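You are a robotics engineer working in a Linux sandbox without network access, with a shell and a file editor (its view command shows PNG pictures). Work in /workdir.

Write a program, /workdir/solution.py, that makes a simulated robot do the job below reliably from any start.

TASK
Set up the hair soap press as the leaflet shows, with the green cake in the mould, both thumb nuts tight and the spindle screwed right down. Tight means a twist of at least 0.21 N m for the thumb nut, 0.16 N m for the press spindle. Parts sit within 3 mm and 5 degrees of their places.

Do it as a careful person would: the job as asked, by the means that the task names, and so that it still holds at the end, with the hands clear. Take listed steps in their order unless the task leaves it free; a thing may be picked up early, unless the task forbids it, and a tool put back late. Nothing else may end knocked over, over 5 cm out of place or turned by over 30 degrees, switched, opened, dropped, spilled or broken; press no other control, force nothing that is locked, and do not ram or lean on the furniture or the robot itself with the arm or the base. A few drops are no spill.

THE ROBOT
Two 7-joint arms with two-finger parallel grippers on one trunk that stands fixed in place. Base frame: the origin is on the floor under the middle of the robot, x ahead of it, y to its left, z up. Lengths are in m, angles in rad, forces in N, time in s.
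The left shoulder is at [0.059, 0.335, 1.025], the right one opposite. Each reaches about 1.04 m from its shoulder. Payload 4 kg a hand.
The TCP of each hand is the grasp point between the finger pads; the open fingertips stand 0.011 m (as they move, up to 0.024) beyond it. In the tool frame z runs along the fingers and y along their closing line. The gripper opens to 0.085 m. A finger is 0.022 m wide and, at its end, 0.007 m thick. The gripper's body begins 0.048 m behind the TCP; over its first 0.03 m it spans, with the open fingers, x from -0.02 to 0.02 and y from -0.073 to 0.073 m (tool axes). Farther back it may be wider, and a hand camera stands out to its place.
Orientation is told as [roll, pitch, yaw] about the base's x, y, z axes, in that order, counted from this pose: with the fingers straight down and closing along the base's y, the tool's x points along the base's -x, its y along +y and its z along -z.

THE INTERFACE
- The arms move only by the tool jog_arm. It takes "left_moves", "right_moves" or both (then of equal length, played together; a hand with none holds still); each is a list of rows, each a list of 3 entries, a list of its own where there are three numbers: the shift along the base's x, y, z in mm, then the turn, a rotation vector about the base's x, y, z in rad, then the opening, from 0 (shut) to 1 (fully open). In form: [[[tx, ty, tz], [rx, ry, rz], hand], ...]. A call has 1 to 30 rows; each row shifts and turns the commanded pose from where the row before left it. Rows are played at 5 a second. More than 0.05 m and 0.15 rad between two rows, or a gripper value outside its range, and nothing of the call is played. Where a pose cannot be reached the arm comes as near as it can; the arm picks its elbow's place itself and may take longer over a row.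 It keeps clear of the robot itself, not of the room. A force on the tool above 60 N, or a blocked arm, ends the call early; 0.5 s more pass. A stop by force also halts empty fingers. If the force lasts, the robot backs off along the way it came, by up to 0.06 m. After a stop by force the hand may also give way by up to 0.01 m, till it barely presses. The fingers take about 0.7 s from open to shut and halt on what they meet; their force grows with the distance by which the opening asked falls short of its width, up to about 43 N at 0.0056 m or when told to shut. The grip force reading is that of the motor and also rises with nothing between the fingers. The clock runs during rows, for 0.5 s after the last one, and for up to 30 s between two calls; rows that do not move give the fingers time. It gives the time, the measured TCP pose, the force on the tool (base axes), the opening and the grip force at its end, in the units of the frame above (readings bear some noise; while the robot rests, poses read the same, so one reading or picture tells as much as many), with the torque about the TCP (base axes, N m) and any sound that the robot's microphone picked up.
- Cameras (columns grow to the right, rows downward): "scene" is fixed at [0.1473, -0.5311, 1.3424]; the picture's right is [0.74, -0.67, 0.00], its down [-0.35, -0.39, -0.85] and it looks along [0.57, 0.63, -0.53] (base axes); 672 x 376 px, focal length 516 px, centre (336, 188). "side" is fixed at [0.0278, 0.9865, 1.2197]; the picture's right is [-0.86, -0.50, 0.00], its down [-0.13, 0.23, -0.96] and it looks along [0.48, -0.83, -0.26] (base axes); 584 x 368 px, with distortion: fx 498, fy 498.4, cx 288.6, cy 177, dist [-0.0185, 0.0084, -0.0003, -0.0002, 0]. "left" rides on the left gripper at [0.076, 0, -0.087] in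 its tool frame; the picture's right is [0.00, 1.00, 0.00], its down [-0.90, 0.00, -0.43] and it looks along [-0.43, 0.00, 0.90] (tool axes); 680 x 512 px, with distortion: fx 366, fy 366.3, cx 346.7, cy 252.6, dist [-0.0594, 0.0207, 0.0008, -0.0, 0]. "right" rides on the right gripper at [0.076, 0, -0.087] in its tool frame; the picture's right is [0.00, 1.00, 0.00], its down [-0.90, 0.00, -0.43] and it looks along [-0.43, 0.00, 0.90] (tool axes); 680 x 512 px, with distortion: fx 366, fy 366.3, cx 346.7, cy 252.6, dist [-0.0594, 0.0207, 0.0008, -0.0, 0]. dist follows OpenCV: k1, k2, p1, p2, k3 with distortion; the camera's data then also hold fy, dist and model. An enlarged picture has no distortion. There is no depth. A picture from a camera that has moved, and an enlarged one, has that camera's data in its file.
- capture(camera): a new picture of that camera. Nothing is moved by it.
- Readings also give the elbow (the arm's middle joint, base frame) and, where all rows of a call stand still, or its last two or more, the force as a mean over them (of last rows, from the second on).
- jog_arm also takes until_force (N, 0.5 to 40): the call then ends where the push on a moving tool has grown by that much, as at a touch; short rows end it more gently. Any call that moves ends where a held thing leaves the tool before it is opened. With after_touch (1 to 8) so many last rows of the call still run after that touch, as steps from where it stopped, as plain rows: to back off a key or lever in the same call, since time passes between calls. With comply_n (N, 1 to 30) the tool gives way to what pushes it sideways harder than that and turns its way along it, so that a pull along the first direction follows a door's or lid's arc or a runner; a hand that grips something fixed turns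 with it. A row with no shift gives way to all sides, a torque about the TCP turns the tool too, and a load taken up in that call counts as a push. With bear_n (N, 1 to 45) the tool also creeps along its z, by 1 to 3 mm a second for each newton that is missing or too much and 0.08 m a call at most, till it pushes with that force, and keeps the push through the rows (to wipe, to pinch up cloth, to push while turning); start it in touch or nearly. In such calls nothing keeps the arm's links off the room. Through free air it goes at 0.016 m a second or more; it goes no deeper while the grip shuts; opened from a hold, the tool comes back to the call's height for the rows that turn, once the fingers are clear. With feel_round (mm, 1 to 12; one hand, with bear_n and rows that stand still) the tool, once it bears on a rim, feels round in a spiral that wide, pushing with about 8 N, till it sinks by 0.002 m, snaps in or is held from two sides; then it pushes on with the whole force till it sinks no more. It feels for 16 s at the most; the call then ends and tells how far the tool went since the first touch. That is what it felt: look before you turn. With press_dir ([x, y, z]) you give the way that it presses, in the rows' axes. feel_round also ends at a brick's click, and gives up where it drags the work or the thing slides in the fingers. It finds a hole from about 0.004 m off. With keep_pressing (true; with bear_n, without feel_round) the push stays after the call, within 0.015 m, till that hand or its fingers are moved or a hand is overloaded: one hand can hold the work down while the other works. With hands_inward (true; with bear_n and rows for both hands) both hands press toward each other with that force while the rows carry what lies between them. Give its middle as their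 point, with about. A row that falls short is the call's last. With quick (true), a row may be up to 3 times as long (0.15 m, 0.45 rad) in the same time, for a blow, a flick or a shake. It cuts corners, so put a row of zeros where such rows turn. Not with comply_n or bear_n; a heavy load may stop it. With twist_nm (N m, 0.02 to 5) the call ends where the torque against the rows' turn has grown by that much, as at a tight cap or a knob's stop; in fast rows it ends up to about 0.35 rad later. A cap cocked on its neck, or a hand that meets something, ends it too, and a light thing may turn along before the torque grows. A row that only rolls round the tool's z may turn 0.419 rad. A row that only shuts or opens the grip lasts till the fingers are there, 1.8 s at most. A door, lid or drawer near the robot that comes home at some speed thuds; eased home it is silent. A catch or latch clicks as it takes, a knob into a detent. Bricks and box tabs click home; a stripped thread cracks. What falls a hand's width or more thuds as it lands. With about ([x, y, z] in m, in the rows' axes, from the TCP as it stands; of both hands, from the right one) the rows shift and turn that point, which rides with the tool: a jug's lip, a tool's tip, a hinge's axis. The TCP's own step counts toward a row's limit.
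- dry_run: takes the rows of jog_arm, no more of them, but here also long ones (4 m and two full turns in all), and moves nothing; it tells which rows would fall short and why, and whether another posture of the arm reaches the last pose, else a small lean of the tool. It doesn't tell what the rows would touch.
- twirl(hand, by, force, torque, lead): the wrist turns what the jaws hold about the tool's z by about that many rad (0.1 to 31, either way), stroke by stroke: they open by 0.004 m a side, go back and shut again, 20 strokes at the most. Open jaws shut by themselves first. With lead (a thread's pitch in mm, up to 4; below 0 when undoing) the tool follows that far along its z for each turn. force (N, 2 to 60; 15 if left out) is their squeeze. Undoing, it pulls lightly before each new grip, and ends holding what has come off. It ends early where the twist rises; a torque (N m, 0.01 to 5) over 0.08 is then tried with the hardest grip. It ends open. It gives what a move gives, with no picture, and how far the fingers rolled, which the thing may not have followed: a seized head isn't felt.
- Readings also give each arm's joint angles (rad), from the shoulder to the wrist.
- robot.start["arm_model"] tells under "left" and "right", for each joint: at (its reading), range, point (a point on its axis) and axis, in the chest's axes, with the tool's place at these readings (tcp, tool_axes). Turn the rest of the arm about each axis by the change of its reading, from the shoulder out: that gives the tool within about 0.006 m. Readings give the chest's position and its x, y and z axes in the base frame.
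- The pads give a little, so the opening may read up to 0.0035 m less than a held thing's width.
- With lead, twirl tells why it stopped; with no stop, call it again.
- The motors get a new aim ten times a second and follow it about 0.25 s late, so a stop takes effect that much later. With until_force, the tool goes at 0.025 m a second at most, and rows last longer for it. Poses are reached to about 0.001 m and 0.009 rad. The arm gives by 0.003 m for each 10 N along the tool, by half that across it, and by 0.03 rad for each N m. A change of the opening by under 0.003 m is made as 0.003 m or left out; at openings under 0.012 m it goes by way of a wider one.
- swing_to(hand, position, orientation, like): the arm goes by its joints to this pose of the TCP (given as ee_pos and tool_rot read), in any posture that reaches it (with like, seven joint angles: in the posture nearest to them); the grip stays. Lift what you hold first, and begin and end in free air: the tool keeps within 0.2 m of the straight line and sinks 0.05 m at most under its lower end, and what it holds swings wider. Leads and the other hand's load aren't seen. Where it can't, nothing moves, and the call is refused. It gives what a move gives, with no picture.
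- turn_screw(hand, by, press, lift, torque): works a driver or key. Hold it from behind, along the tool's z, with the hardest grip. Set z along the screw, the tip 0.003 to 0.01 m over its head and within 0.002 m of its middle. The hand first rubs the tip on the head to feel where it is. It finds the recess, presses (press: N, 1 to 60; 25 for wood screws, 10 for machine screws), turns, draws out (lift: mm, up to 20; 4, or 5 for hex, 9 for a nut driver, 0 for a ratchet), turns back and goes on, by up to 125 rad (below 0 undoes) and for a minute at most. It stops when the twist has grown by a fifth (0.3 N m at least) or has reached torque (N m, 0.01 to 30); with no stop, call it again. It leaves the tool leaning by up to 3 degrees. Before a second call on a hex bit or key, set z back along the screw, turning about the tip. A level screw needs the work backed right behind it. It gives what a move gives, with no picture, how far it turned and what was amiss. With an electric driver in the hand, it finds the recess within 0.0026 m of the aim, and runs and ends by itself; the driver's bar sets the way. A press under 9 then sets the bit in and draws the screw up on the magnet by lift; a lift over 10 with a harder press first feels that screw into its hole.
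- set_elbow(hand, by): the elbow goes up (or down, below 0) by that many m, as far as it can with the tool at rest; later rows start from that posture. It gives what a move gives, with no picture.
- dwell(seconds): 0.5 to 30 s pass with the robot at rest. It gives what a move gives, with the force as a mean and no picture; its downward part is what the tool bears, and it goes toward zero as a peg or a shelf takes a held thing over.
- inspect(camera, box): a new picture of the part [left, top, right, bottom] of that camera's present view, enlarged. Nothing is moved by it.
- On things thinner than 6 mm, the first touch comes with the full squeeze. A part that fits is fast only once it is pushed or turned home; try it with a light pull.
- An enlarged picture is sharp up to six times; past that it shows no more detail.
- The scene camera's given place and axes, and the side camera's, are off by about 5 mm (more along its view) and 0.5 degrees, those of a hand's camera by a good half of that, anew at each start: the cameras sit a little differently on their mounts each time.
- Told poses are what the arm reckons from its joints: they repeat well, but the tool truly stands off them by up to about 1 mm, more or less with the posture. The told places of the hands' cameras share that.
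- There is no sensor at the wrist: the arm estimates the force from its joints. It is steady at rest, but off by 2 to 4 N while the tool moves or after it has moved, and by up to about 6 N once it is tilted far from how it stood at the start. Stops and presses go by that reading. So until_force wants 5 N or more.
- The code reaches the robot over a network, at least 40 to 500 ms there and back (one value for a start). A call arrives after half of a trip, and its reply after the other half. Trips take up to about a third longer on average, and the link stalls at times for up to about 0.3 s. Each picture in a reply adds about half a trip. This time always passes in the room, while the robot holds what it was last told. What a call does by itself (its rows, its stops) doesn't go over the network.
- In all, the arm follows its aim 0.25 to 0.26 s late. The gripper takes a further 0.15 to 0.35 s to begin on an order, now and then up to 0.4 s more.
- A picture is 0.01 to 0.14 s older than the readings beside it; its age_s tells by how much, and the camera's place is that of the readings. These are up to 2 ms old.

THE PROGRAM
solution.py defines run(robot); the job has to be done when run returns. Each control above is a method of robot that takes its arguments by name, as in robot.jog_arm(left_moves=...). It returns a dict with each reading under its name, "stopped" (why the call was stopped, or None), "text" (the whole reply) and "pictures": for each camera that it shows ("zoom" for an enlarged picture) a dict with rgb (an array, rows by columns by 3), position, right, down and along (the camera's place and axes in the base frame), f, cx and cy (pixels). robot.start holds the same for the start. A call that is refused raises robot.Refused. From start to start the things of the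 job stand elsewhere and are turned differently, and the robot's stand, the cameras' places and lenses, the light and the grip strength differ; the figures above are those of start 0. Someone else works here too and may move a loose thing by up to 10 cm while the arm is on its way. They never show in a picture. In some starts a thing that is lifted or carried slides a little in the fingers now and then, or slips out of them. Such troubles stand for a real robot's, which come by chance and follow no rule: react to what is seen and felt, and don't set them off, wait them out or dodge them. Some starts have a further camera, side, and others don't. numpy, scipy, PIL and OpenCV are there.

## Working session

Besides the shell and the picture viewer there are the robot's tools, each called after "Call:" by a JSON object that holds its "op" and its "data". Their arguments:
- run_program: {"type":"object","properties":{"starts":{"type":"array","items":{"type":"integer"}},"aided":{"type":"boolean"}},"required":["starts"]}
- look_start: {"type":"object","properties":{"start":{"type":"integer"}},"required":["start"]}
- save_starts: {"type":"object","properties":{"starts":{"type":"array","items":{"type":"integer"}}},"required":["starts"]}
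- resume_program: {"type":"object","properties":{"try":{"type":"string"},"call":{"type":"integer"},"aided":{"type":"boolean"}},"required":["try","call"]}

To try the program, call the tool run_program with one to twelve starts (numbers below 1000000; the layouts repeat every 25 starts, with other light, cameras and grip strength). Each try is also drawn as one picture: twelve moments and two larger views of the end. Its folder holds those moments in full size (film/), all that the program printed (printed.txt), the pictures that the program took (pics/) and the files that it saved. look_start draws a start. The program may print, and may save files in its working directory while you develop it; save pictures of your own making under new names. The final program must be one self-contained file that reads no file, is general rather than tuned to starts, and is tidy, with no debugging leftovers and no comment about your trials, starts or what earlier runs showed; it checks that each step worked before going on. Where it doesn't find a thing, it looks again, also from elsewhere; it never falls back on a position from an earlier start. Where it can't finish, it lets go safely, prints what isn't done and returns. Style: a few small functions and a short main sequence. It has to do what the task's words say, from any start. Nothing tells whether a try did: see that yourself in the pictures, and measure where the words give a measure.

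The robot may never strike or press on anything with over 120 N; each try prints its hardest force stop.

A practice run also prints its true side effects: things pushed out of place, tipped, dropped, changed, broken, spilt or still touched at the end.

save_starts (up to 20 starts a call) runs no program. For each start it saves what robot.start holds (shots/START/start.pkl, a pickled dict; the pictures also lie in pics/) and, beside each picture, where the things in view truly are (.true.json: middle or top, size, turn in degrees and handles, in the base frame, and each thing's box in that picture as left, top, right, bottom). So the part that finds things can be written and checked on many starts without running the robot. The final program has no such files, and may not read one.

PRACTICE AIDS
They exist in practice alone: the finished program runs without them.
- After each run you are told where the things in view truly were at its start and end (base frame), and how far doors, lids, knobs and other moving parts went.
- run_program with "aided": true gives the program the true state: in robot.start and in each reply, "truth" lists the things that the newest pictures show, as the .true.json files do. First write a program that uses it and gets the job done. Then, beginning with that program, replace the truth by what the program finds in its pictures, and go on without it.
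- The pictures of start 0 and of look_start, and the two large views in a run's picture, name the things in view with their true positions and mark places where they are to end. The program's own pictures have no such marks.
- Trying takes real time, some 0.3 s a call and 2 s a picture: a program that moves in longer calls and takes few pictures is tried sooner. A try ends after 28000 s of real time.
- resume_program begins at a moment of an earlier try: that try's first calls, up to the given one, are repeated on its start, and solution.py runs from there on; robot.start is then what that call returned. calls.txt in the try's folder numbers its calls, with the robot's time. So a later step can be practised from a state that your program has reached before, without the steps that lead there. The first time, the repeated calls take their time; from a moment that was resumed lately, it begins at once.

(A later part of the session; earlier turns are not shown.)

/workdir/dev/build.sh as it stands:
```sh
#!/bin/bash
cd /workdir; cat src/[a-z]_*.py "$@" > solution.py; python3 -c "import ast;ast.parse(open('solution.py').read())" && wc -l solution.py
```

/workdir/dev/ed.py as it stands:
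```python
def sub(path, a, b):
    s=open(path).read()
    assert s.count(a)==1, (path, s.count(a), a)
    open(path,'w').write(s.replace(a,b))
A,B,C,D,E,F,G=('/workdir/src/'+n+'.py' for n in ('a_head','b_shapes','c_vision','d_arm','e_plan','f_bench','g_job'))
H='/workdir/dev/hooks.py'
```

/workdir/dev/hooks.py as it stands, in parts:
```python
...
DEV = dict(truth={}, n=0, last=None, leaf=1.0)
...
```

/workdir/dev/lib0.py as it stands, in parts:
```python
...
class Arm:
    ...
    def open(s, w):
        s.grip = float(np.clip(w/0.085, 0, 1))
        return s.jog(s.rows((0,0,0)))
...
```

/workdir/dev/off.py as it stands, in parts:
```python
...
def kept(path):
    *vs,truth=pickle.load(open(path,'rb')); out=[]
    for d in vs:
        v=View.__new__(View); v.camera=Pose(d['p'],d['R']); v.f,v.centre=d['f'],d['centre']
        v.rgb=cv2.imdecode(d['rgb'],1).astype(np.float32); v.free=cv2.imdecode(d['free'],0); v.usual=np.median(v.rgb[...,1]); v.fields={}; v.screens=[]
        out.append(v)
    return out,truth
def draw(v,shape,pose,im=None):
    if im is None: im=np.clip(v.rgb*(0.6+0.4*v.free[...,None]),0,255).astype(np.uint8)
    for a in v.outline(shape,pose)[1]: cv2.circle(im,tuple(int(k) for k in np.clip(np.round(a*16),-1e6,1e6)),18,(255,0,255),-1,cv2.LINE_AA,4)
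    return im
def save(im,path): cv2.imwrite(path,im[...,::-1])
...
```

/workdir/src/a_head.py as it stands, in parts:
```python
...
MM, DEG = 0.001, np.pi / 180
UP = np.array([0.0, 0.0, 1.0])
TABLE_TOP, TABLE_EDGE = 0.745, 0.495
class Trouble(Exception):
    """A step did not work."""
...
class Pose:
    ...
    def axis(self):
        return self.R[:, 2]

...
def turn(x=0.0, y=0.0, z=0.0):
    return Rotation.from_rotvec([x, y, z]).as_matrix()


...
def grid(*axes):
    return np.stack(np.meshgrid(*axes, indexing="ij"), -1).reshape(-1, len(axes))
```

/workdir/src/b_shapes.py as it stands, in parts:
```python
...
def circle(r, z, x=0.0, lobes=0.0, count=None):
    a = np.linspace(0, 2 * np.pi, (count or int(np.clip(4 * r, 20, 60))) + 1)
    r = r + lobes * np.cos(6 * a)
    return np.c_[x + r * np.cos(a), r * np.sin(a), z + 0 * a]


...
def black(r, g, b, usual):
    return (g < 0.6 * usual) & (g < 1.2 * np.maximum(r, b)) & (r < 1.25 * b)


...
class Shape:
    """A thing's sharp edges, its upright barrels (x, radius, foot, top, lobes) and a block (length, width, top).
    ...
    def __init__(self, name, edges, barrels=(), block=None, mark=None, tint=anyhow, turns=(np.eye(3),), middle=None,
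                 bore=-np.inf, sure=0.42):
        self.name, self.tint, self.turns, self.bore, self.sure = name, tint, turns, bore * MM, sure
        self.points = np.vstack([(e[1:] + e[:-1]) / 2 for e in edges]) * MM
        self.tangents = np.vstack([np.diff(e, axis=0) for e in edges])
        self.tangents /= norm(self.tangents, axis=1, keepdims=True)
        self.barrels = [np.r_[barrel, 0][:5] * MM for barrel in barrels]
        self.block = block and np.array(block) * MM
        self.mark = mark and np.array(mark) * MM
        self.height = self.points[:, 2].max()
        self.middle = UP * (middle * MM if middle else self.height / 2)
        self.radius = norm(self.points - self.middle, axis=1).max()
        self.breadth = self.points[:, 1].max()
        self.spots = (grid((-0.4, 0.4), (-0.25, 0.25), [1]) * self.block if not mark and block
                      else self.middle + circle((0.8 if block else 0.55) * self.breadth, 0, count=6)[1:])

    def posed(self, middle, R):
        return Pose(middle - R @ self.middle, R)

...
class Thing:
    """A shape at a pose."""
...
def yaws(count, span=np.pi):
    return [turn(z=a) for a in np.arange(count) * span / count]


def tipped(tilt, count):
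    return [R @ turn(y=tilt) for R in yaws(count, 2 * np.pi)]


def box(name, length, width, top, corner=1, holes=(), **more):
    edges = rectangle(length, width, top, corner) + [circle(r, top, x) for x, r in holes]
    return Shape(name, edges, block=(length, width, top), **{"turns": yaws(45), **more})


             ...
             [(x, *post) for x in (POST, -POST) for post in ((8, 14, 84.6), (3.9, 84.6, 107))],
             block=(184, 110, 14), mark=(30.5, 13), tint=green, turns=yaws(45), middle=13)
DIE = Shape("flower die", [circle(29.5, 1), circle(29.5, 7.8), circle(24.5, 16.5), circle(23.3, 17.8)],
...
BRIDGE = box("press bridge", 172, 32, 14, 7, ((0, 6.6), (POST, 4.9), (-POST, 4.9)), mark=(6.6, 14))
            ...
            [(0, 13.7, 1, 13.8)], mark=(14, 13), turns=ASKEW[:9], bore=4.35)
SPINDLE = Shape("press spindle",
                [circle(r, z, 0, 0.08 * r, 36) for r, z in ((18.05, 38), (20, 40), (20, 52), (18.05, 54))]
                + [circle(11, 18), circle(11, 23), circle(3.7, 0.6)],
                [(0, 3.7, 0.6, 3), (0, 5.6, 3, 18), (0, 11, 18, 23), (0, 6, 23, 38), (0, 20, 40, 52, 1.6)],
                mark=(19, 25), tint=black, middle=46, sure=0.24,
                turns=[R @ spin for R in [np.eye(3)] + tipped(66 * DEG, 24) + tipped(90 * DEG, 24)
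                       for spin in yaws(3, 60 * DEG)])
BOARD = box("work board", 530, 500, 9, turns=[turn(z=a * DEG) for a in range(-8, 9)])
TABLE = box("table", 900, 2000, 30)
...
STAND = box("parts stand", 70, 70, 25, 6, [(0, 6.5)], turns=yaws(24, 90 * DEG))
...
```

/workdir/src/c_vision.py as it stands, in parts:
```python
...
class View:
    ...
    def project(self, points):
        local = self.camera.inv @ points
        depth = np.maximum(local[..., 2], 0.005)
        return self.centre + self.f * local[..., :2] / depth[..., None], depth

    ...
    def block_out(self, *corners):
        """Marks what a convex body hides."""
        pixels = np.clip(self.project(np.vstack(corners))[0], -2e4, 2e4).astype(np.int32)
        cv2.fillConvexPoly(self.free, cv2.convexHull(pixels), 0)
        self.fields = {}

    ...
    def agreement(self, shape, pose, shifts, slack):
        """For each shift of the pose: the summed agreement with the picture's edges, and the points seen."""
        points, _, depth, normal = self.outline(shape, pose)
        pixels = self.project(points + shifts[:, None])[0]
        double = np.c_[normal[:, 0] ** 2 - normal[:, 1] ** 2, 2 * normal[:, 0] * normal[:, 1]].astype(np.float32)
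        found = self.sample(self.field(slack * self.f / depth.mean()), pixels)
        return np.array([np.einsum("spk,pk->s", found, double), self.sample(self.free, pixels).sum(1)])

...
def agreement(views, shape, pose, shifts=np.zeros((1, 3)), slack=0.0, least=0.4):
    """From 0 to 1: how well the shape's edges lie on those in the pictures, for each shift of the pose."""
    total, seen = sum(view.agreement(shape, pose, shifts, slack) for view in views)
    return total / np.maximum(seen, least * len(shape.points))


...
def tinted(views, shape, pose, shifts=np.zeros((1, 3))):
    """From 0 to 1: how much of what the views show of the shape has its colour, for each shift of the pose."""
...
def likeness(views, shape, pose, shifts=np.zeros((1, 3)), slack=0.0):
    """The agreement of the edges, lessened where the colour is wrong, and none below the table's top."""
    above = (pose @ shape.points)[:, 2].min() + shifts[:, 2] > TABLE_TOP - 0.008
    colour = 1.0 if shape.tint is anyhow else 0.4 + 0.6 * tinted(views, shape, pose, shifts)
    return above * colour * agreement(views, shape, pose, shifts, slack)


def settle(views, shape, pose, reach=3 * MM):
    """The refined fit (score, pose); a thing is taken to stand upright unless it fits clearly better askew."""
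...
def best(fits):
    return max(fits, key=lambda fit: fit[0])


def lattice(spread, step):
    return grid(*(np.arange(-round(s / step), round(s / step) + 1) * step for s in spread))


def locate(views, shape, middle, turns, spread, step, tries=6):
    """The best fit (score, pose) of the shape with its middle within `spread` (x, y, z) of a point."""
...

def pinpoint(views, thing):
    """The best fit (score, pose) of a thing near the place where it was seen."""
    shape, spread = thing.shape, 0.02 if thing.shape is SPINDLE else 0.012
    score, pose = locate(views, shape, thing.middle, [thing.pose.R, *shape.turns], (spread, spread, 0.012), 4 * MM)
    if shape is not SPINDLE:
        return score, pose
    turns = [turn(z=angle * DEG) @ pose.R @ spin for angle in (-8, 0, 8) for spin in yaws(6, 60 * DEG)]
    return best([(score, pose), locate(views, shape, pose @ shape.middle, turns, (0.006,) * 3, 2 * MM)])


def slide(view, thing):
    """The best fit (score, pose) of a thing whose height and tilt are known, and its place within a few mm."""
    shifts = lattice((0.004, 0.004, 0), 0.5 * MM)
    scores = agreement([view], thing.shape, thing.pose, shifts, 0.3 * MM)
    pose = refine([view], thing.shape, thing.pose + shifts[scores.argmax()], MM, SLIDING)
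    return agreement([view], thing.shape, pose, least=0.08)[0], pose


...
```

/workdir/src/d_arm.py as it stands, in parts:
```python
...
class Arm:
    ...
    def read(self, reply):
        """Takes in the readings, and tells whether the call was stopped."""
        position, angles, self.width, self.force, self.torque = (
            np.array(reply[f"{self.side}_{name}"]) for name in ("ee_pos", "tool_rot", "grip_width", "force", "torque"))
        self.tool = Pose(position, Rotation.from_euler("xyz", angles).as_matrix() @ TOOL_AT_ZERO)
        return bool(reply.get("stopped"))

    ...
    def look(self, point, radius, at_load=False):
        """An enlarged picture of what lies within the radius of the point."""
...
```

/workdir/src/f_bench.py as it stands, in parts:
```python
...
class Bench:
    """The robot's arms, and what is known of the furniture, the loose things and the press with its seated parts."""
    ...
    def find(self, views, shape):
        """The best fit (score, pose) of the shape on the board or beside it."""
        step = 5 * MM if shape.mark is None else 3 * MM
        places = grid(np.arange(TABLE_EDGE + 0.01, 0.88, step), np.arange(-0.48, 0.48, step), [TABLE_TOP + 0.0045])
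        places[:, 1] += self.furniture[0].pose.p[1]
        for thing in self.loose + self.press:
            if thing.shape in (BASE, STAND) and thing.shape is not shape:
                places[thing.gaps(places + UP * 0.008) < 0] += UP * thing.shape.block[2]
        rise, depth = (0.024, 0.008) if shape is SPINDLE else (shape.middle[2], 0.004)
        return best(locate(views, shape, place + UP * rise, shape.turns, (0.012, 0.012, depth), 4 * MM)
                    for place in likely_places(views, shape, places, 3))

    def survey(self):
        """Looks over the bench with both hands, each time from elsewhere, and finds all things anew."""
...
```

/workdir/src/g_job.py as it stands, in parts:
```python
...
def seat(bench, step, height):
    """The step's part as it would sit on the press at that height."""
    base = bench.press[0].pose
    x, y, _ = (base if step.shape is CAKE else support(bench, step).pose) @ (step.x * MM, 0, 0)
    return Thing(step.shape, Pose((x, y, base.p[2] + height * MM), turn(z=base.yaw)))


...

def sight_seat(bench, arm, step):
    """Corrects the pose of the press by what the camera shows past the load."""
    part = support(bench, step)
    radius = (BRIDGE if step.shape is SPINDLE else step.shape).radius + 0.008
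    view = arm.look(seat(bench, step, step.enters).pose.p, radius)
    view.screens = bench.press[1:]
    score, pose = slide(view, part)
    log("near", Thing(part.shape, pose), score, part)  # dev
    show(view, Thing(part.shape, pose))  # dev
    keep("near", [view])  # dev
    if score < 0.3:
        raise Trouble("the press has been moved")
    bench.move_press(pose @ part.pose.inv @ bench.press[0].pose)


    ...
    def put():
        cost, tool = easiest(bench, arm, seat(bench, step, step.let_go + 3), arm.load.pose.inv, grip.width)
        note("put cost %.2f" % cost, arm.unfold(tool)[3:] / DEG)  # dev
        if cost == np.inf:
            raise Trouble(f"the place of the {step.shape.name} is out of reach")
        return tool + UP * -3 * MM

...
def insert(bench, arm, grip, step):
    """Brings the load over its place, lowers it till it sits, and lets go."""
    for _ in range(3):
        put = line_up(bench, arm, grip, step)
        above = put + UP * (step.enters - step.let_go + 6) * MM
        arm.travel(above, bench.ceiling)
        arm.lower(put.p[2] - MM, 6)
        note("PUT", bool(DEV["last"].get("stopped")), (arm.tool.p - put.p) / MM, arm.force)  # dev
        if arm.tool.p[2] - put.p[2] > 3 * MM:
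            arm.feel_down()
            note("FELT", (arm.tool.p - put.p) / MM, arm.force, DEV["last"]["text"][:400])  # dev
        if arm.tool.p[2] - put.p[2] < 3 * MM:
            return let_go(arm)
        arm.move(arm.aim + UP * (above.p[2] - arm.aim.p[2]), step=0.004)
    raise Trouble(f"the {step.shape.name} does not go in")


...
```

View /tmp/m.jpg

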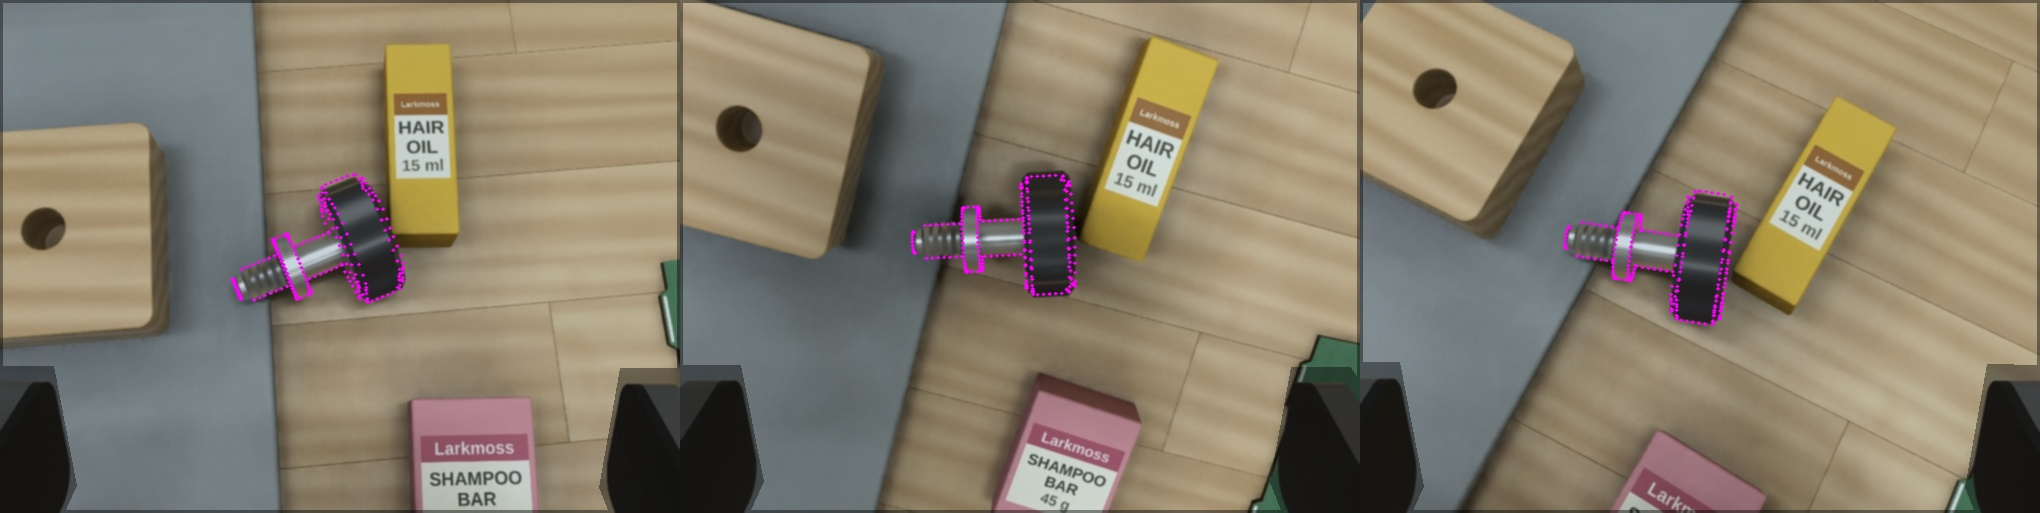

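```bash
cd /workdir && cat > /tmp/t.py <<'EOF'
exec(open('/workdir/dev/off.py').read())
V,T=kept('/workdir/runs/031_start0/k014_measure.pkl')
V0,_=kept('/workdir/runs/031_start0/k007_measure.pkl')
mid=np.array([.717,-.242,.766])
sc,good=pinpoint(V0,Thing(SPINDLE,SPINDLE.posed(mid+[0,-.019,0],np.eye(3))))
print((good@SPINDLE.middle)*1000)
S,_=kept('/workdir/runs/031_start0/k013_survey.pkl')
for v in S: print(likeness([v],SPINDLE,good), agreement([v],SPINDLE,good), tinted([v],SPINDLE,good))
# survey pose: centre 732 -257 768, tilt 67, knob towards +y... 
for start in ([.732-.017,-.257,.775],[.732-.019,-.257-.002,.775], [.732+.017,-.257,.775]):
  shifts=lattice((.02,.02,.012),.004); G=[]
  t0=time.time()
  for R in SPINDLE.turns:
    s=likeness(V,SPINDLE,SPINDLE.posed(np.array(start),R),shifts,.0018)
    p=SPINDLE.posed(np.array(start)+shifts[s.argmax()],R)
    G.append((s.max(),p))
  G.sort(key=lambda g:-g[0]); print(time.time()-t0)
  for s,p in G[:8]:
    f=settle(V,SPINDLE,p,.004)
    print('%.2f'%s,(p@SPINDLE.middle-good@SPINDLE.middle)*1000,'%.0f'%(np.arccos(p.axis@good.axis)/DEG),'-> %.2f'%f[0],(f[1]@SPINDLE.middle-good@SPINDLE.middle)*1000)
ims=[]
for v in S:
    im=draw(v,SPINDLE,good); c=v.project(good@SPINDLE.middle)[0].astype(int)
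    im=np.pad(im,((100,100),(100,100),(0,0))); ims.append(cv2.resize(im[c[1]+40:c[1]+160,c[0]+40:c[0]+160],None,fx=4,fy=4))
save(np.hstack(ims),'/tmp/m.jpg')
EOF
python3 /tmp/t.py
```

```text
[ 722.79 -259.92  766.18]
[0.] [0.] [0.]
[0.21] [0.21] [1.]
[0.] [0.] [0.]
[0.18] [0.2] [0.83]
3.6461973190307617
0.16 [ 4.21 10.92 20.82] 91 -> 0.11 [ 4.91 10.08 24.18]
0.16 [ 0.21 -1.08 -3.18] 3 -> 0.34 [ 0.23 -0.11 -1.06]
0.15 [ 8.21 10.92 20.82] 91 -> 0.11 [ 8.05 10.02 24.36]
0.15 [ 0.21 10.92 16.82] 91 -> 0.10 [-0.27 11.24 19.04]
0.14 [ 0.21 -1.08  0.82] 3 -> 0.31 [ 0.2  -0.15 -0.72]
0.14 [-7.79  6.92  0.82] 120 -> 0.10 [-7.88  7.23  1.51]
0.14 [-7.79  2.92 -3.18] 107 -> 0.10 [-8.33  2.89  0.13]
0.13 [-11.79  -1.08  -3.18] 107 -> 0.10 [-10.33  -1.04  -0.48]
3.5024616718292236
0.16 [2.21 0.92 4.82] 3 -> 0.31 [ 0.2  -0.15 -0.57]
0.15 [ 6.21  8.92 20.82] 91 -> 0.13 [ 7.24  9.48 26.59]
0.15 [2.21 0.92 8.82] 3 -> 0.21 [1.67 0.32 8.91]
0.13 [ 2.21  8.92 16.82] 91 -> 0.10 [ 2.68  9.97 16.45]
0.13 [-5.79  4.92 -3.18] 107 -> 0.11 [-6.27  4.76 -5.23]
0.13 [ 6.21 12.92 20.82] 91 -> 0.10 [ 5.51 11.81 23.18]
0.13 [ 2.21  4.92 -3.18] 101 -> 0.00 [ 3.52  4.63 -8.22]
0.13 [2.21 0.92 4.82] 3 -> 0.20 [2.12 0.51 8.44]
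3.6672420501708984
0.17 [ 6.21 10.92 20.82] 91 -> 0.12 [ 6.61 10.61 27.47]
0.16 [10.21 10.92 20.82] 91 -> 0.10 [10.62 11.37 22.81]
0.16 [10.21 10.92 20.82] 91 -> 0.11 [ 9.91 11.77 24.26]
0.13 [ 6.21  2.92 16.82] 3 -> 0.13 [ 7.77  2.49 17.  ]
0.13 [ 6.21  2.92 20.82] 3 -> 0.15 [ 8.5   2.86 16.7 ]
0.13 [ 6.21 10.92  0.82] 80 -> 0.08 [ 6.94 11.1   1.58]
0.12 [10.21 10.92 12.82] 93 -> 0.07 [ 9.18 11.66 15.28]
0.11 [10.21 14.92  4.82] 93 -> 0.07 [ 9.27 15.36  9.76]
```

View /tmp/m.jpg

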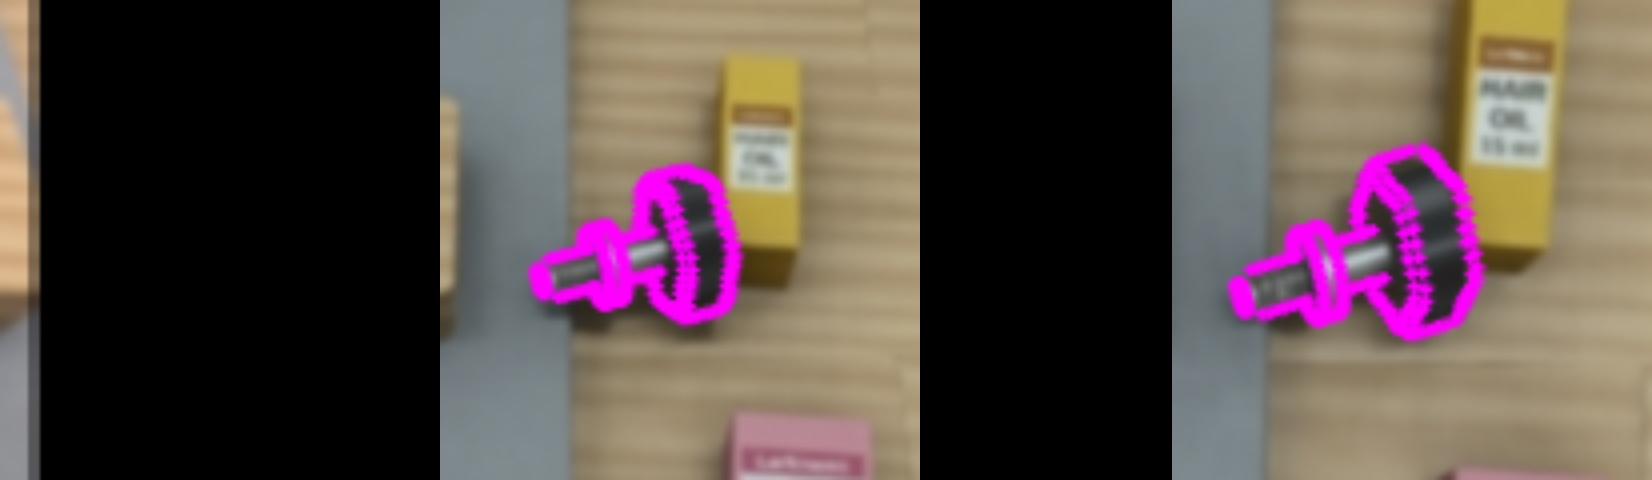

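```bash
cd /workdir && cat dev/t11.py dev/t17.py; ls runs; ls runs/025_start25 runs/008_start1
```

```text
from off import *
import multiprocessing as mp
cv2.setNumThreads(1)
def one(path):
    views,truth=kept(path); t0=time.process_time()
    for v in views: v.block_out(grid((0.3, TABLE_EDGE + 0.005), (-0.8, 0.8), [TABLE_TOP]))
    b=Bench.__new__(Bench); b.furniture,b.loose,b.press,b.surveys=[],[],[],0
    b.arms=[0,1]; it=iter(views); b.overview=lambda *a:next(it)
    seen=[]; f=b.find
    def find(views,shape):
        r=f(views,shape); seen.append((shape,)+tuple(r)); return r
    b.find=find; b.survey()
    out=path.split('/')[-2][4:]+' '+path.split('/')[-1][:4]+' %2.0fs '%(time.process_time()-t0)
    bd=truth.get('work board')
    out+='board %s '%np.round((b.furniture[0].pose.p-bd[0]['centre'])[:2]/MM)
    for shape,score,pose in seen:
        c=pose@(UP*shape.height/2); T=truth.get(shape.name,[])
        if not T: out+=' %s?'%shape.name[-4:]; continue
        t=min(T,key=lambda t:norm(c-t['centre'])); e=norm(c-t['centre'])/MM; dt=pose.tilt/DEG-t['tilt']
        out+=' %s %.2f'%(shape.name.split()[-1][:4],score)+('[%.0f@%d,%d]'%(e,c[0]/MM,c[1]/MM) if e>5 else '')+('<%.0f>'%dt if abs(dt)>8 else '')
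    for i in (1,3):
        v=views[i]; save(np.clip(v.rgb*(0.4+0.6*v.free[...,None])+(1-v.free[...,None])*np.array([60,0,0]),0,255).astype(np.uint8),'/tmp/%s_%s_%d.png'%(path.split('/')[-2][4:],path.split('/')[-1][:4],i))
    return out
if __name__=='__main__':
    with mp.Pool(2) as p:
        for o in p.imap(one,sorted(glob.glob(sys.argv[1] if len(sys.argv)>1 else '/workdir/runs/025_*/k*_survey.pkl'))): print(o,flush=True)
from off import *
import multiprocessing as mp
cv2.setNumThreads(1)
def truth_thing(shape,t):
    return Thing(shape,Pose(np.array(t['centre'])-UP*shape.height/2,turn(z=(t['yaw']+90)*DEG)))
def one(path):
    views,truth=kept(path); t=truth['press spindle'][0]; c=np.array(t['centre'])
    if abs(views[1].project(c[None])[0][0]-(340,256)).max()>130: return
    out=path[-28:]+' tilt %d '%t['tilt']; rng=np.random.default_rng(0)
    scr=[truth_thing(s,truth[s.name][0]) for s in (CARTON,STAND,BAR)]; scr=[s for s in scr if s.gaps(c[None])[0]<0.05]
    for k in range(3):
      m=c+rng.normal(0,0.006,3)
      for screens in ([],scr):
        for v in views: v.screens=screens
        t0=time.process_time()
        s,p=locate(views,SPINDLE,m,SPINDLE.turns,(0.028,0.028,0.012),4*MM); e=lambda p:norm(p@(UP*0.027)-c)/MM
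        s2,p2=locate(views,SPINDLE,p@SPINDLE.middle,[turn(z=a*DEG)@p.R@sp for a in (-8,0,8) for sp in yaws(6,60*DEG)],(0.006,)*3,2*MM)
        out+='| %.2f %.1f > %.2f %.1f '%(s,e(p),s2,e(p2))
    return out+' %.0fs'%(time.process_time()-t0)
if __name__=='__main__':
    with mp.Pool(2) as p:
        for o in p.imap(one,sorted(glob.glob('/workdir/runs/0[23][08]_*/k*_measure.pkl'))):
            if o: print(o,flush=True)
002_start0
003_start0
004_start3
005_start3
006_start0
006_start4
007_start8
008_start1
008_start11
008_start12
008_start3
008_start4
008_start5
008_start6
008_start9
009_start8
010_start8
011_start8
012_start8
013_start8
014_start8
015_start8
016_start8
017_start8
018_start8
019_start8
020_start1
020_start4
020_start7
020_start8
021_start8
022_start8
023_start8
024_start8
025_start25
025_start26
025_start27
025_start28
025_start29
025_start30
025_start31
025_start32
025_start34
025_start35
025_start36
025_start37
026_start0
026_start3
026_start8
027_start8
028_start3
028_start8
029_start3
030_start0
030_start1
030_start3
031_start0
runs/008_start1:
calls.txt
data.pkl
film
film.png
pics
printed.txt
solution.py

runs/025_start25:
calls.txt
film
film.png
k000_survey.pkl
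k001_survey.pkl
pics
printed.txt
solution.py
```

```bash
cd /workdir/dev && cat > t19.py <<'EOF'
from off import *
import multiprocessing as mp
cv2.setNumThreads(1)
def black2(r,g,b,usual): return (g<0.33*usual)|((g<0.75*usual)&(g<1.2*np.maximum(r,b))&(r<1.25*b))
def mk(kind):
    rest=[circle(11,18),circle(11,23),circle(3.7,0.6)]
    bar=[(0,3.7,0.6,3),(0,5.6,3,18),(0,11,18,23),(0,6,23,38)]
    if kind=='a': e=[circle(19.5,38.5,count=30),circle(19.5,53.5,count=30)]; b=(0,20,39,53)
    if kind=='b': e=[circle(19.5,38.5,count=48),circle(19.5,53.5,count=48)]; b=(0,20,39,53)
    s=Shape("press spindle",e+rest,bar+[b],mark=(19,25),tint=black2,middle=46,sure=.24,turns=[np.eye(3)]+tipped(66*DEG,24)+tipped(90*DEG,24))
    s.spots=np.vstack([circle(16,z,count=8)[1:] for z in (41,51)])*MM
    return s
SM={k:mk(k) for k in 'ab'}
SPINDLE.tint=black2; SPINDLE.spots=SM['a'].spots
def search(views,middle,spread,kind):
    if kind=='old':
        score,pose=locate(views,SPINDLE,middle,SPINDLE.turns,spread,4*MM); s0=score
        turns=[turn(z=a*DEG)@pose.R@spin for a in (-8,0,8) for spin in yaws(6,60*DEG)]
        return s0,best([(score,pose),locate(views,SPINDLE,pose@SPINDLE.middle,turns,(0.006,)*3,2*MM)])
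    s0,pose=locate(views,SM[kind],middle,SM[kind].turns,spread,4*MM)
    return s0,locate(views,SPINDLE,pose@SPINDLE.middle,[pose.R@spin for spin in yaws(6,60*DEG)],(0.004,)*3,2*MM)
def one(path):
    views,truth=kept(path)
    if 'press spindle' not in truth: return
    t=truth['press spindle'][0]; c=np.array(t['centre'])
    if 'measure' in path and abs(views[1].project(c[None])[0][0]-(340,256)).max()>130: return
    if c[2]>0.8: return
    out=path[14:].replace('_start',' ').replace('.pkl','')+' tilt %2d '%t['tilt']; rng=np.random.default_rng(0)
    ms=[c+UP*0.019*np.cos(t['tilt']*DEG)+rng.normal(0,0.004,3) for k in range(2)]
    for kind in ('old','a','b'):
      out+='|'; t0=time.process_time()
      for m in ms:
        s0,(s,p)=search(views,m,(0.028,0.028,0.012),kind); e=norm(p@(UP*0.027)-c)/MM
        out+=' %.2f>%.2f %4.1f%s'%(s0,s,e,'!' if e>4 else ' ')
      out+=' %.0fs'%(time.process_time()-t0)
    return out
if __name__=='__main__':
    with mp.Pool(2) as p:
        for o in p.imap(one,sorted(glob.glob('/workdir/runs/0[23][018]_*/k*_measure.pkl'))+sorted(glob.glob('/workdir/runs/025_*/k*_survey.pkl'))+sorted(glob.glob('/workdir/runs/031_*/k*_survey.pkl'))):
            if o: print(o,flush=True)
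EOF
time python3 t19.py
```

```text
028 8/k100_measure tilt  0 | 0.75>0.75  0.9  0.75>0.75  0.9  15s| 0.49>0.75  0.9  0.48>0.75  0.9  4s| 0.49>0.75  0.9  0.50>0.75  0.9  5s
030 0/k070_measure tilt 90 | 0.22>0.33  0.8  0.32>0.34  0.7  15s| 0.19>0.32  1.2  0.33>0.33  0.6  4s| 0.21>0.33  1.1  0.34>0.33  0.6  5s
030 0/k075_measure tilt 90 | 0.40>0.40  0.4  0.40>0.40  0.4  16s| 0.33>0.40  0.4  0.40>0.40  0.4  4s| 0.35>0.40  0.4  0.41>0.40  0.4  5s
030 0/k081_measure tilt 90 | 0.26>0.38  0.7  0.37>0.38  0.6  16s| 0.36>0.38  0.6  0.36>0.38  0.6  4s| 0.23>0.38  0.6  0.36>0.38  0.6  5s
030 0/k096_measure tilt 90 | 0.39>0.41  0.5  0.39>0.41  0.5  19s| 0.42>0.41  0.5  0.42>0.41  0.5  4s| 0.44>0.41  0.5  0.44>0.41  0.5  6s
030 0/k102_measure tilt 90 | 0.22>0.35  0.4  0.36>0.36  0.3  19s| 0.22>0.36  0.3  0.35>0.36  0.3  5s| 0.22>0.36  0.3  0.36>0.36  0.3  6s
030 1/k077_measure tilt 65 | 0.43>0.44  2.1  0.43>0.44  2.1  18s| 0.38>0.43  2.2  0.39>0.43  2.2  5s| 0.38>0.43  2.2  0.38>0.43  2.2  6s
031 0/k000_measure tilt 90 | 0.19>0.34  0.8  0.33>0.36  0.8  19s| 0.21>0.34  0.7  0.34>0.34  0.7  6s| 0.20>0.34  0.6  0.34>0.34  0.7  6s
031 0/k007_measure tilt 90 | 0.36>0.38  0.6  0.37>0.38  0.4  19s| 0.37>0.38  0.7  0.37>0.38  0.7  5s| 0.40>0.38  0.7  0.40>0.38  0.7  5s
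031 0/k014_measure tilt 90 | 0.13>0.13 43.0! 0.36>0.37  0.6  19s| 0.23>0.37  0.5  0.34>0.37  0.5  5s| 0.25>0.37  0.5  0.35>0.37  0.5  6s
031 0/k019_measure tilt 90 | 0.38>0.38  2.0  0.38>0.38  2.0  19s| 0.35>0.38  2.2  0.35>0.38  2.2  5s| 0.30>0.38  2.4  0.37>0.38  2.2  5s
025 25/k000_survey tilt 90 | 0.21>0.21  0.9  0.21>0.21  0.9  34s| 0.22>0.21  0.8  0.22>0.21  0.8  8s| 0.23>0.21  0.8  0.23>0.21  0.8  9s
025 25/k001_survey tilt 90 | 0.23>0.25  0.9  0.23>0.25  0.9  31s| 0.24>0.25  0.8  0.24>0.25  0.8  8s| 0.25>0.25  0.8  0.25>0.25  0.8  9s
025 26/k000_survey tilt 65 | 0.33>0.36 22.4! 0.35>0.35 22.3! 33s| 0.37>0.36 21.7! 0.37>0.35 22.8! 8s| 0.35>0.35 23.6! 0.28>0.30  1.0  9s
025 26/k001_survey tilt 65 | 0.34>0.35  1.7  0.34>0.35  1.7  32s| 0.32>0.35  1.7  0.32>0.34  1.7  8s| 0.33>0.35  1.7  0.33>0.35  1.7  10s
025 27/k000_survey tilt 90 | 0.29>0.30  1.0  0.29>0.30  1.0  32s| 0.26>0.29  1.0  0.20>0.22  2.7  8s| 0.28>0.29  1.0  0.23>0.24  2.7  9s
025 27/k001_survey tilt 90 | 0.33>0.33  2.1  0.32>0.32  2.3  31s| 0.27>0.32  2.3  0.26>0.32  2.3  8s| 0.28>0.32  2.3  0.28>0.32  2.3  9s
025 28/k000_survey tilt 66 | 0.40>0.40  1.4  0.40>0.40  1.4  30s| 0.43>0.40  1.3  0.42>0.40  1.6  7s| 0.41>0.40  1.2  0.42>0.40  1.6  9s
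025 28/k001_survey tilt 66 | 0.37>0.38  1.3  0.37>0.38  1.3  30s| 0.38>0.38  1.4  0.38>0.38  1.4  8s| 0.37>0.38  1.4  0.37>0.38  1.4  9s
025 29/k000_survey tilt 90 | 0.37>0.37  1.5  0.36>0.37  1.5  28s| 0.40>0.37  1.6  0.39>0.37  1.6  7s| 0.39>0.37  1.5  0.39>0.37  1.6  8s
025 29/k001_survey tilt 90 | 0.27>0.27  1.8  0.26>0.28  1.8  29s| 0.27>0.27  1.8  0.27>0.27  1.8  8s| 0.29>0.28  1.9  0.29>0.27  1.8  9s
025 30/k000_survey tilt 90 | 0.26>0.26  1.0  0.25>0.26  1.9  29s| 0.28>0.26  1.4  0.28>0.25  1.6  7s| 0.28>0.26  1.4  0.28>0.25  1.6  9s
025 30/k001_survey tilt 90 | 0.25>0.27  0.7  0.25>0.27  0.7  32s| 0.25>0.26  0.6  0.25>0.26  0.6  8s| 0.26>0.26  0.6  0.26>0.26  0.6  9s
025 31/k000_survey tilt 66 | 0.50>0.50  2.1  0.50>0.50  2.2  33s| 0.47>0.48 19.4! 0.49>0.47 19.4! 9s| 0.48>0.47 19.4! 0.48>0.47 19.4! 10s
025 31/k001_survey tilt 66 | 0.39>0.39  2.6  0.39>0.39  2.6  33s| 0.40>0.39  2.5  0.40>0.39  2.5  8s| 0.41>0.39  2.5  0.41>0.39  2.5  10s
025 32/k000_survey tilt 90 | 0.29>0.30  0.6  0.29>0.30  0.6  32s| 0.29>0.30  0.6  0.29>0.30  0.6  8s| 0.30>0.30  0.6  0.30>0.30  0.6  9s
025 32/k001_survey tilt 90 | 0.34>0.34  0.7  0.34>0.34  0.6  31s| 0.31>0.34  0.7  0.31>0.33  0.7  8s| 0.32>0.33  0.7  0.32>0.33  0.7  8s
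025 34/k000_survey tilt 90 | 0.19>0.19 18.9! 0.19>0.20 17.5! 24s| 0.23>0.18 18.1! 0.23>0.18 18.3! 6s| 0.21>0.18 18.2! 0.20>0.17 19.3! 7s
Still running in the background as job /tmp/bash_jobs.1000/0c96f8fb1e28 (pid 5814).
```

```bash
sleep 200; tail -n +29 /tmp/bash_jobs.1000/0c96f8fb1e28/stdout
```

```text
025 34/k001_survey tilt 90 | 0.37>0.38  1.8  0.37>0.38  1.7  27s| 0.36>0.37  1.9  0.36>0.37  1.9  8s| 0.38>0.37  1.9  0.38>0.37  1.9  9s
025 35/k000_survey tilt  0 | 0.64>0.64  0.9  0.64>0.64  0.9  24s| 0.54>0.64  0.9  0.56>0.64  0.9  7s| 0.56>0.64  0.9  0.56>0.64  0.9  8s
025 35/k001_survey tilt  0 | 0.67>0.67  1.0  0.67>0.67  1.0  27s| 0.59>0.67  1.0  0.58>0.67  1.0  7s| 0.59>0.67  1.0  0.59>0.67  1.0  9s
025 36/k000_survey tilt 66 | 0.44>0.44  0.8  0.44>0.44  1.2  26s| 0.46>0.44  1.1  0.47>0.44  1.1  7s| 0.48>0.44  1.2  0.48>0.44  1.4  8s
025 36/k001_survey tilt 66 | 0.39>0.39  0.6  0.39>0.40  0.6  28s| 0.39>0.39  0.5  0.39>0.39  0.4  7s| 0.40>0.39  0.4  0.40>0.39  0.4  9s
025 37/k000_survey tilt  0 | 0.67>0.67  0.4  0.67>0.67  0.4  27s| 0.62>0.67  0.3  0.62>0.67  0.3  7s| 0.61>0.67  0.3  0.61>0.67  0.3  9s
025 37/k001_survey tilt  0 | 0.71>0.71  1.6  0.71>0.71  1.5  29s| 0.62>0.71  1.5  0.62>0.71  1.5  8s| 0.61>0.71  1.5  0.62>0.71  1.5  9s
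031 0/k006_survey tilt 90 | 0.28>0.28  0.6  0.27>0.28  0.6  26s| 0.27>0.27  0.5  0.27>0.27  0.5  6s| 0.29>0.27  0.6  0.29>0.27  0.6  7s
031 0/k013_survey tilt 90 | 0.22>0.22  0.7  0.22>0.22  0.7  25s| 0.22>0.22  1.0  0.22>0.22  1.0  7s| 0.22>0.22  0.8  0.22>0.22  0.9  7s
031 0/k018_survey tilt 90 | 0.27>0.28  1.1  0.27>0.28  1.1  27s| 0.28>0.27  1.0  0.28>0.27  1.1  7s| 0.29>0.27  1.1  0.29>0.27  1.1  7s
```

```bash
cd /workdir/dev && cat > /tmp/e.py <<'EOF'
from ed import *
sub(B, """    return (g < 0.6 * usual) & (g < 1.2 * np.maximum(r, b)) & (r < 1.25 * b)""",
"""    return (g < 0.33 * usual) | (g < 0.75 * usual) & (g < 1.2 * np.maximum(r, b)) & (r < 1.25 * b)""")
sub(B, """                 bore=-np.inf, sure=0.42):""", """                 bore=-np.inf, sure=0.42, spots=None):""")
sub(B, """        self.spots = (grid((-0.4, 0.4), (-0.25, 0.25), [1]) * self.block if not mark and block
                      else self.middle + circle((0.8 if block else 0.55) * self.breadth, 0, count=6)[1:])
""", """        self.spots = self.middle + circle(0.55 * self.breadth, 0, count=6)[1:] if spots is None else spots * MM
""")
sub(B, """    return Shape(name, edges, block=(length, width, top), **{"turns": yaws(45), **more})
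""", """    spots = grid((-0.4, 0.4), (-0.25, 0.25), [1]) * (length, width, top)
    return Shape(name, edges, block=(length, width, top), spots=spots, **{"turns": yaws(45), **more})


def spindle(knob_edges, lobes):
    return Shape("press spindle", knob_edges + [circle(11, 18), circle(11, 23), circle(3.7, 0.6)],
                 [(0, 3.7, 0.6, 3), (0, 5.6, 3, 18), (0, 11, 18, 23), (0, 6, 23, 38), (0, 20, 40, 52, lobes)],
                 mark=(19, 25), tint=black, turns=[np.eye(3)] + tipped(66 * DEG, 24) + tipped(90 * DEG, 24),
                 middle=46, sure=0.22, spots=np.vstack([circle(16, z, count=8)[1:] for z in (41, 51)]))
""")
sub(B, "tint=green, turns=yaws(45), middle=13)", "tint=green, turns=yaws(45), middle=13,\n             spots=circle(44, 13, count=6)[1:])")
s=open(B).read(); a=s.index('SPINDLE = Shape('); b=s.index('BOARD = box')
open(B,'w').write(s[:a]+'''SPINDLE = spindle([circle(r, z, 0, 0.08 * r, 36) for r, z in ((18.05, 38), (20, 40), (20, 52), (18.05, 54))], 1.6)
PLAIN_SPINDLE = spindle([circle(19.5, z, count=48) for z in (38.5, 53.5)], 0)
'''+s[b:])
s=open(C).read(); a=s.index('def pinpoint'); b=s.index('def slide')
open(C,'w').write(s[:a]+'''def search(views, shape, middle, spread, *turns):
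    """The best fit (score, pose) of the shape near a point, in one of these turns or any likely one."""
    if shape is not SPINDLE:
        return locate(views, shape, middle, [*turns, *shape.turns], spread, 4 * MM)
    pose = search(views, PLAIN_SPINDLE, middle, spread, *turns)[1]
    spins = [pose.R @ spin for spin in yaws(6, 60 * DEG)]
    return locate(views, shape, pose @ shape.middle, spins, (0.004,) * 3, 2 * MM)


'''+s[b:])
sub(F, "pinpoint(views, thing)", "search(views, thing.shape, thing.middle, (0.02, 0.02, 0.012), thing.pose.R)")
sub(F, "best(locate(views, shape, place + UP * rise, shape.turns, (0.012, 0.012, depth), 4 * MM)", "best(search(views, shape, place + UP * rise, (0.012, 0.012, depth))")
sub(G, '''    radius = (BRIDGE if step.shape is SPINDLE else step.shape).radius + 0.008
    view = arm.look(seat(bench, step, step.enters).pose.p, radius)
''', '''    view = arm.look(seat(bench, step, step.enters).pose.p, step.shape.radius + 0.008)
''')
sub(G, "    if score < 0.3:\n        raise Trouble(\"the press has been moved\")", "    if score < 0.35:\n        raise Trouble(\"the press has been moved\")")
sub(G, "    sight_seat(bench, arm, step)\n    return put()", "    if step.shape is not SPINDLE:  # its knob hides the hole\n        sight_seat(bench, arm, step)\n    return put()")
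sub(G, ', arm.force, DEV["last"]["text"][:400])  # dev', ', arm.force)  # dev')
EOF
PYTHONPATH=. python3 /tmp/e.py && sed -i 's/b.furniture,b.loose,b.press,b.surveys=\[\],\[\],\[\],0/b.furniture,b.loose,b.press,b.surveys,b.gauge=[],[],[],0,None/' t11.py && cd .. && dev/build.sh dev/hooks.py && cd dev && time python3 t11.py
```

```text
1246 solution.py
start25 k000 30s board [1. 1.]  base 0.63 brid 0.86 die 0.68 pist 0.68 cake 0.73 ring 0.69 nut 0.76 nut 0.76 stan 0.79 spin 0.32[448@546,172]<-12> bar 0.33[10@627,-288] cart 0.42
start25 k001 30s board [1. 1.]  base 0.56 brid 0.88 die 0.72 pist 0.68 cake 0.74 ring 0.75 nut 0.75 nut 0.70 stan 0.81 spin 0.25[414@724,171] bar 0.54 cart 0.47
start26 k000 31s board [1. 1.]  base 0.61 brid 0.87 die 0.68 pist 0.66 cake 0.78 ring 0.69 nut 0.76 nut 0.76 stan 0.84 spin 0.30 bar 0.79 cart 0.75
start26 k001 33s board [1. 0.]  base 0.58 brid 0.87 die 0.65 pist 0.66 cake 0.76 ring 0.76 nut 0.76 nut 0.74<14> stan 0.86 spin 0.35 bar 0.79 cart 0.78
start27 k000 30s board [1. 0.]  base 0.59 brid 0.86 die 0.76 pist 0.72 cake 0.70 ring 0.76 nut 0.76 nut 0.76 stan 0.82 spin 0.29 bar 0.78 cart 0.75
start27 k001 32s board [ 1. -0.]  base 0.59 brid 0.86 die 0.78 pist 0.71 cake 0.70 ring 0.72 nut 0.74 nut 0.73 stan 0.81 spin 0.27[313@546,89]<-24> bar 0.77 cart 0.76
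start28 k000 33s board [0. 1.]  base 0.62 brid 0.87 die 0.70 pist 0.57 cake 0.80 ring 0.69 nut 0.78 nut 0.75 stan 0.83 spin 0.40 bar 0.78 cart 0.67
start28 k001 34s board [2. 1.]  base 0.53 brid 0.83 die 0.72 pist 0.64 cake 0.80 ring 0.73 nut 0.76 nut 0.74 stan 0.80 spin 0.38 bar 0.79 cart 0.75
start29 k000 35s board [-0.  1.]  base 0.64 brid 0.87 die 0.75 pist 0.62 cake 0.55 ring 0.69 nut 0.76 nut 0.75 stan 0.83 spin 0.37 bar 0.79 cart 0.69
start29 k001 37s board [2. 1.]  base 0.64 brid 0.88 die 0.54 pist 0.64 cake 0.61 ring 0.76 nut 0.79 nut 0.78 stan 0.83 spin 0.28 bar 0.78 cart 0.74
start30 k000 41s board [-1.  1.]  base 0.53 brid 0.75 die 0.70 pist 0.58 cake 0.78 ring 0.70 nut 0.73 nut 0.73 stan 0.78 spin 0.34[394@718,230]<-23> bar 0.80 cart 0.74
start30 k001 41s board [1. 0.]  base 0.59 brid 0.80 die 0.81 pist 0.60 cake 0.84 ring 0.77 nut 0.77 nut 0.73 stan 0.83 spin 0.31[275@511,-31]<-23> bar 0.77 cart 0.76
start31 k000 36s board [1. 0.]  base 0.59 brid 0.88 die 0.76 pist 0.67 cake 0.78 ring 0.68 nut 0.78 nut 0.71 stan 0.85 spin 0.50 bar 0.78 cart 0.75
start31 k001 35s board [1. 0.]  base 0.56 brid 0.83 die 0.80 pist 0.61 cake 0.78 ring 0.75 nut 0.76 nut 0.74 stan 0.86 spin 0.39 bar 0.79 cart 0.77
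start32 k000 32s board [1. 2.]  base 0.63 brid 0.86 die 0.74 pist 0.67 cake 0.75 ring 0.67 nut 0.77 nut 0.75 stan 0.84 spin 0.30 bar 0.43 cart 0.49
start32 k001 33s board [2. 2.]  base 0.57 brid 0.86 die 0.76 pist 0.69 cake 0.76 ring 0.75 nut 0.76 nut 0.75 stan 0.86 spin 0.33 bar 0.50 cart 0.49
start34 k000 34s board [-1.  2.]  base 0.61 brid 0.87 die 0.75 pist 0.61 cake 0.58 ring 0.68 nut 0.78 nut 0.76 stan 0.85 spin 0.25 bar 0.79 cart 0.77
start34 k001 34s board [1. 2.]  base 0.68 brid 0.87 die 0.79 pist 0.64 cake 0.62 ring 0.72 nut 0.78 nut 0.76 stan 0.86 spin 0.38 bar 0.80 cart 0.79
start35 k000 36s board [-1. -0.]  base 0.61 brid 0.89 die 0.79 pist 0.62 cake 0.76 ring 0.69 nut 0.76 nut 0.69<9> stan 0.61[206@837,-65] spin 0.50[18@754,-247]<56> bar 0.78 cart 0.73
start35 k001 34s board [ 1. -0.]  base 0.68 brid 0.87 die 0.80 pist 0.64 cake 0.72 ring 0.75 nut 0.84 nut 0.75<12> stan 0.57[184@850,-101] spin 0.25[27@750,-266]<55> bar 0.79 cart 0.77
start36 k000 34s board [-8.  1.]  base 0.59 brid 0.87 die 0.70 pist 0.64 cake 0.67 ring 0.67 nut 0.74 nut 0.74 stan 0.80 spin 0.44 bar 0.79 cart 0.74
start36 k001 35s board [-7. -1.]  base 0.57 brid 0.78 die 0.77 pist 0.57 cake 0.73 ring 0.69 nut 0.79 nut 0.75 stan 0.85 spin 0.39 bar 0.77 cart 0.78
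start37 k000 35s board [2. 0.]  base 0.61 brid 0.87 die 0.73 pist 0.71 cake 0.62 ring 0.63 nut 0.77 nut 0.74<12> stan 0.44[7@739,-249] spin 0.66 bar 0.79 cart 0.72
start37 k001 34s board [2. 1.]  base 0.58 brid 0.87 die 0.79 pist 0.72 cake 0.63<-17> ring 0.68 nut 0.75<12> nut 0.74<13> stan 0.54 spin 0.71 bar 0.79 cart 0.76
real	6m56.186s
user	13m32.757s
sys	0m7.866s
```

```bash
cd /workdir/dev && cat > t20.py <<'EOF'
from off import *
path=sys.argv[1]
views,truth=kept(path)
for v in views: v.block_out(grid((0.3, TABLE_EDGE + 0.005), (-0.8, 0.8), [TABLE_TOP]))
b=Bench.__new__(Bench); b.furniture,b.loose,b.press,b.surveys,b.gauge=[],[],[],0,None
b.arms=[0,1]; it=iter(views); b.overview=lambda *a:next(it)
b.survey()
ims=[]
for v in views:
    im=None
    for t in b.loose+b.press:
        if im is None: im=np.clip(v.rgb*(0.6+0.4*v.free[...,None]),0,255).astype(np.uint8)
        if t.shape in (STAND,SPINDLE): im=draw(v,t.shape,t.pose,im)
    ims.append(im)
save(np.vstack([np.hstack(ims[:2]),np.hstack(ims[2:])]),'/tmp/m.jpg')
EOF
python3 t20.py ../runs/025_start35/k000_survey.pkl
```

```text
(no output)
```

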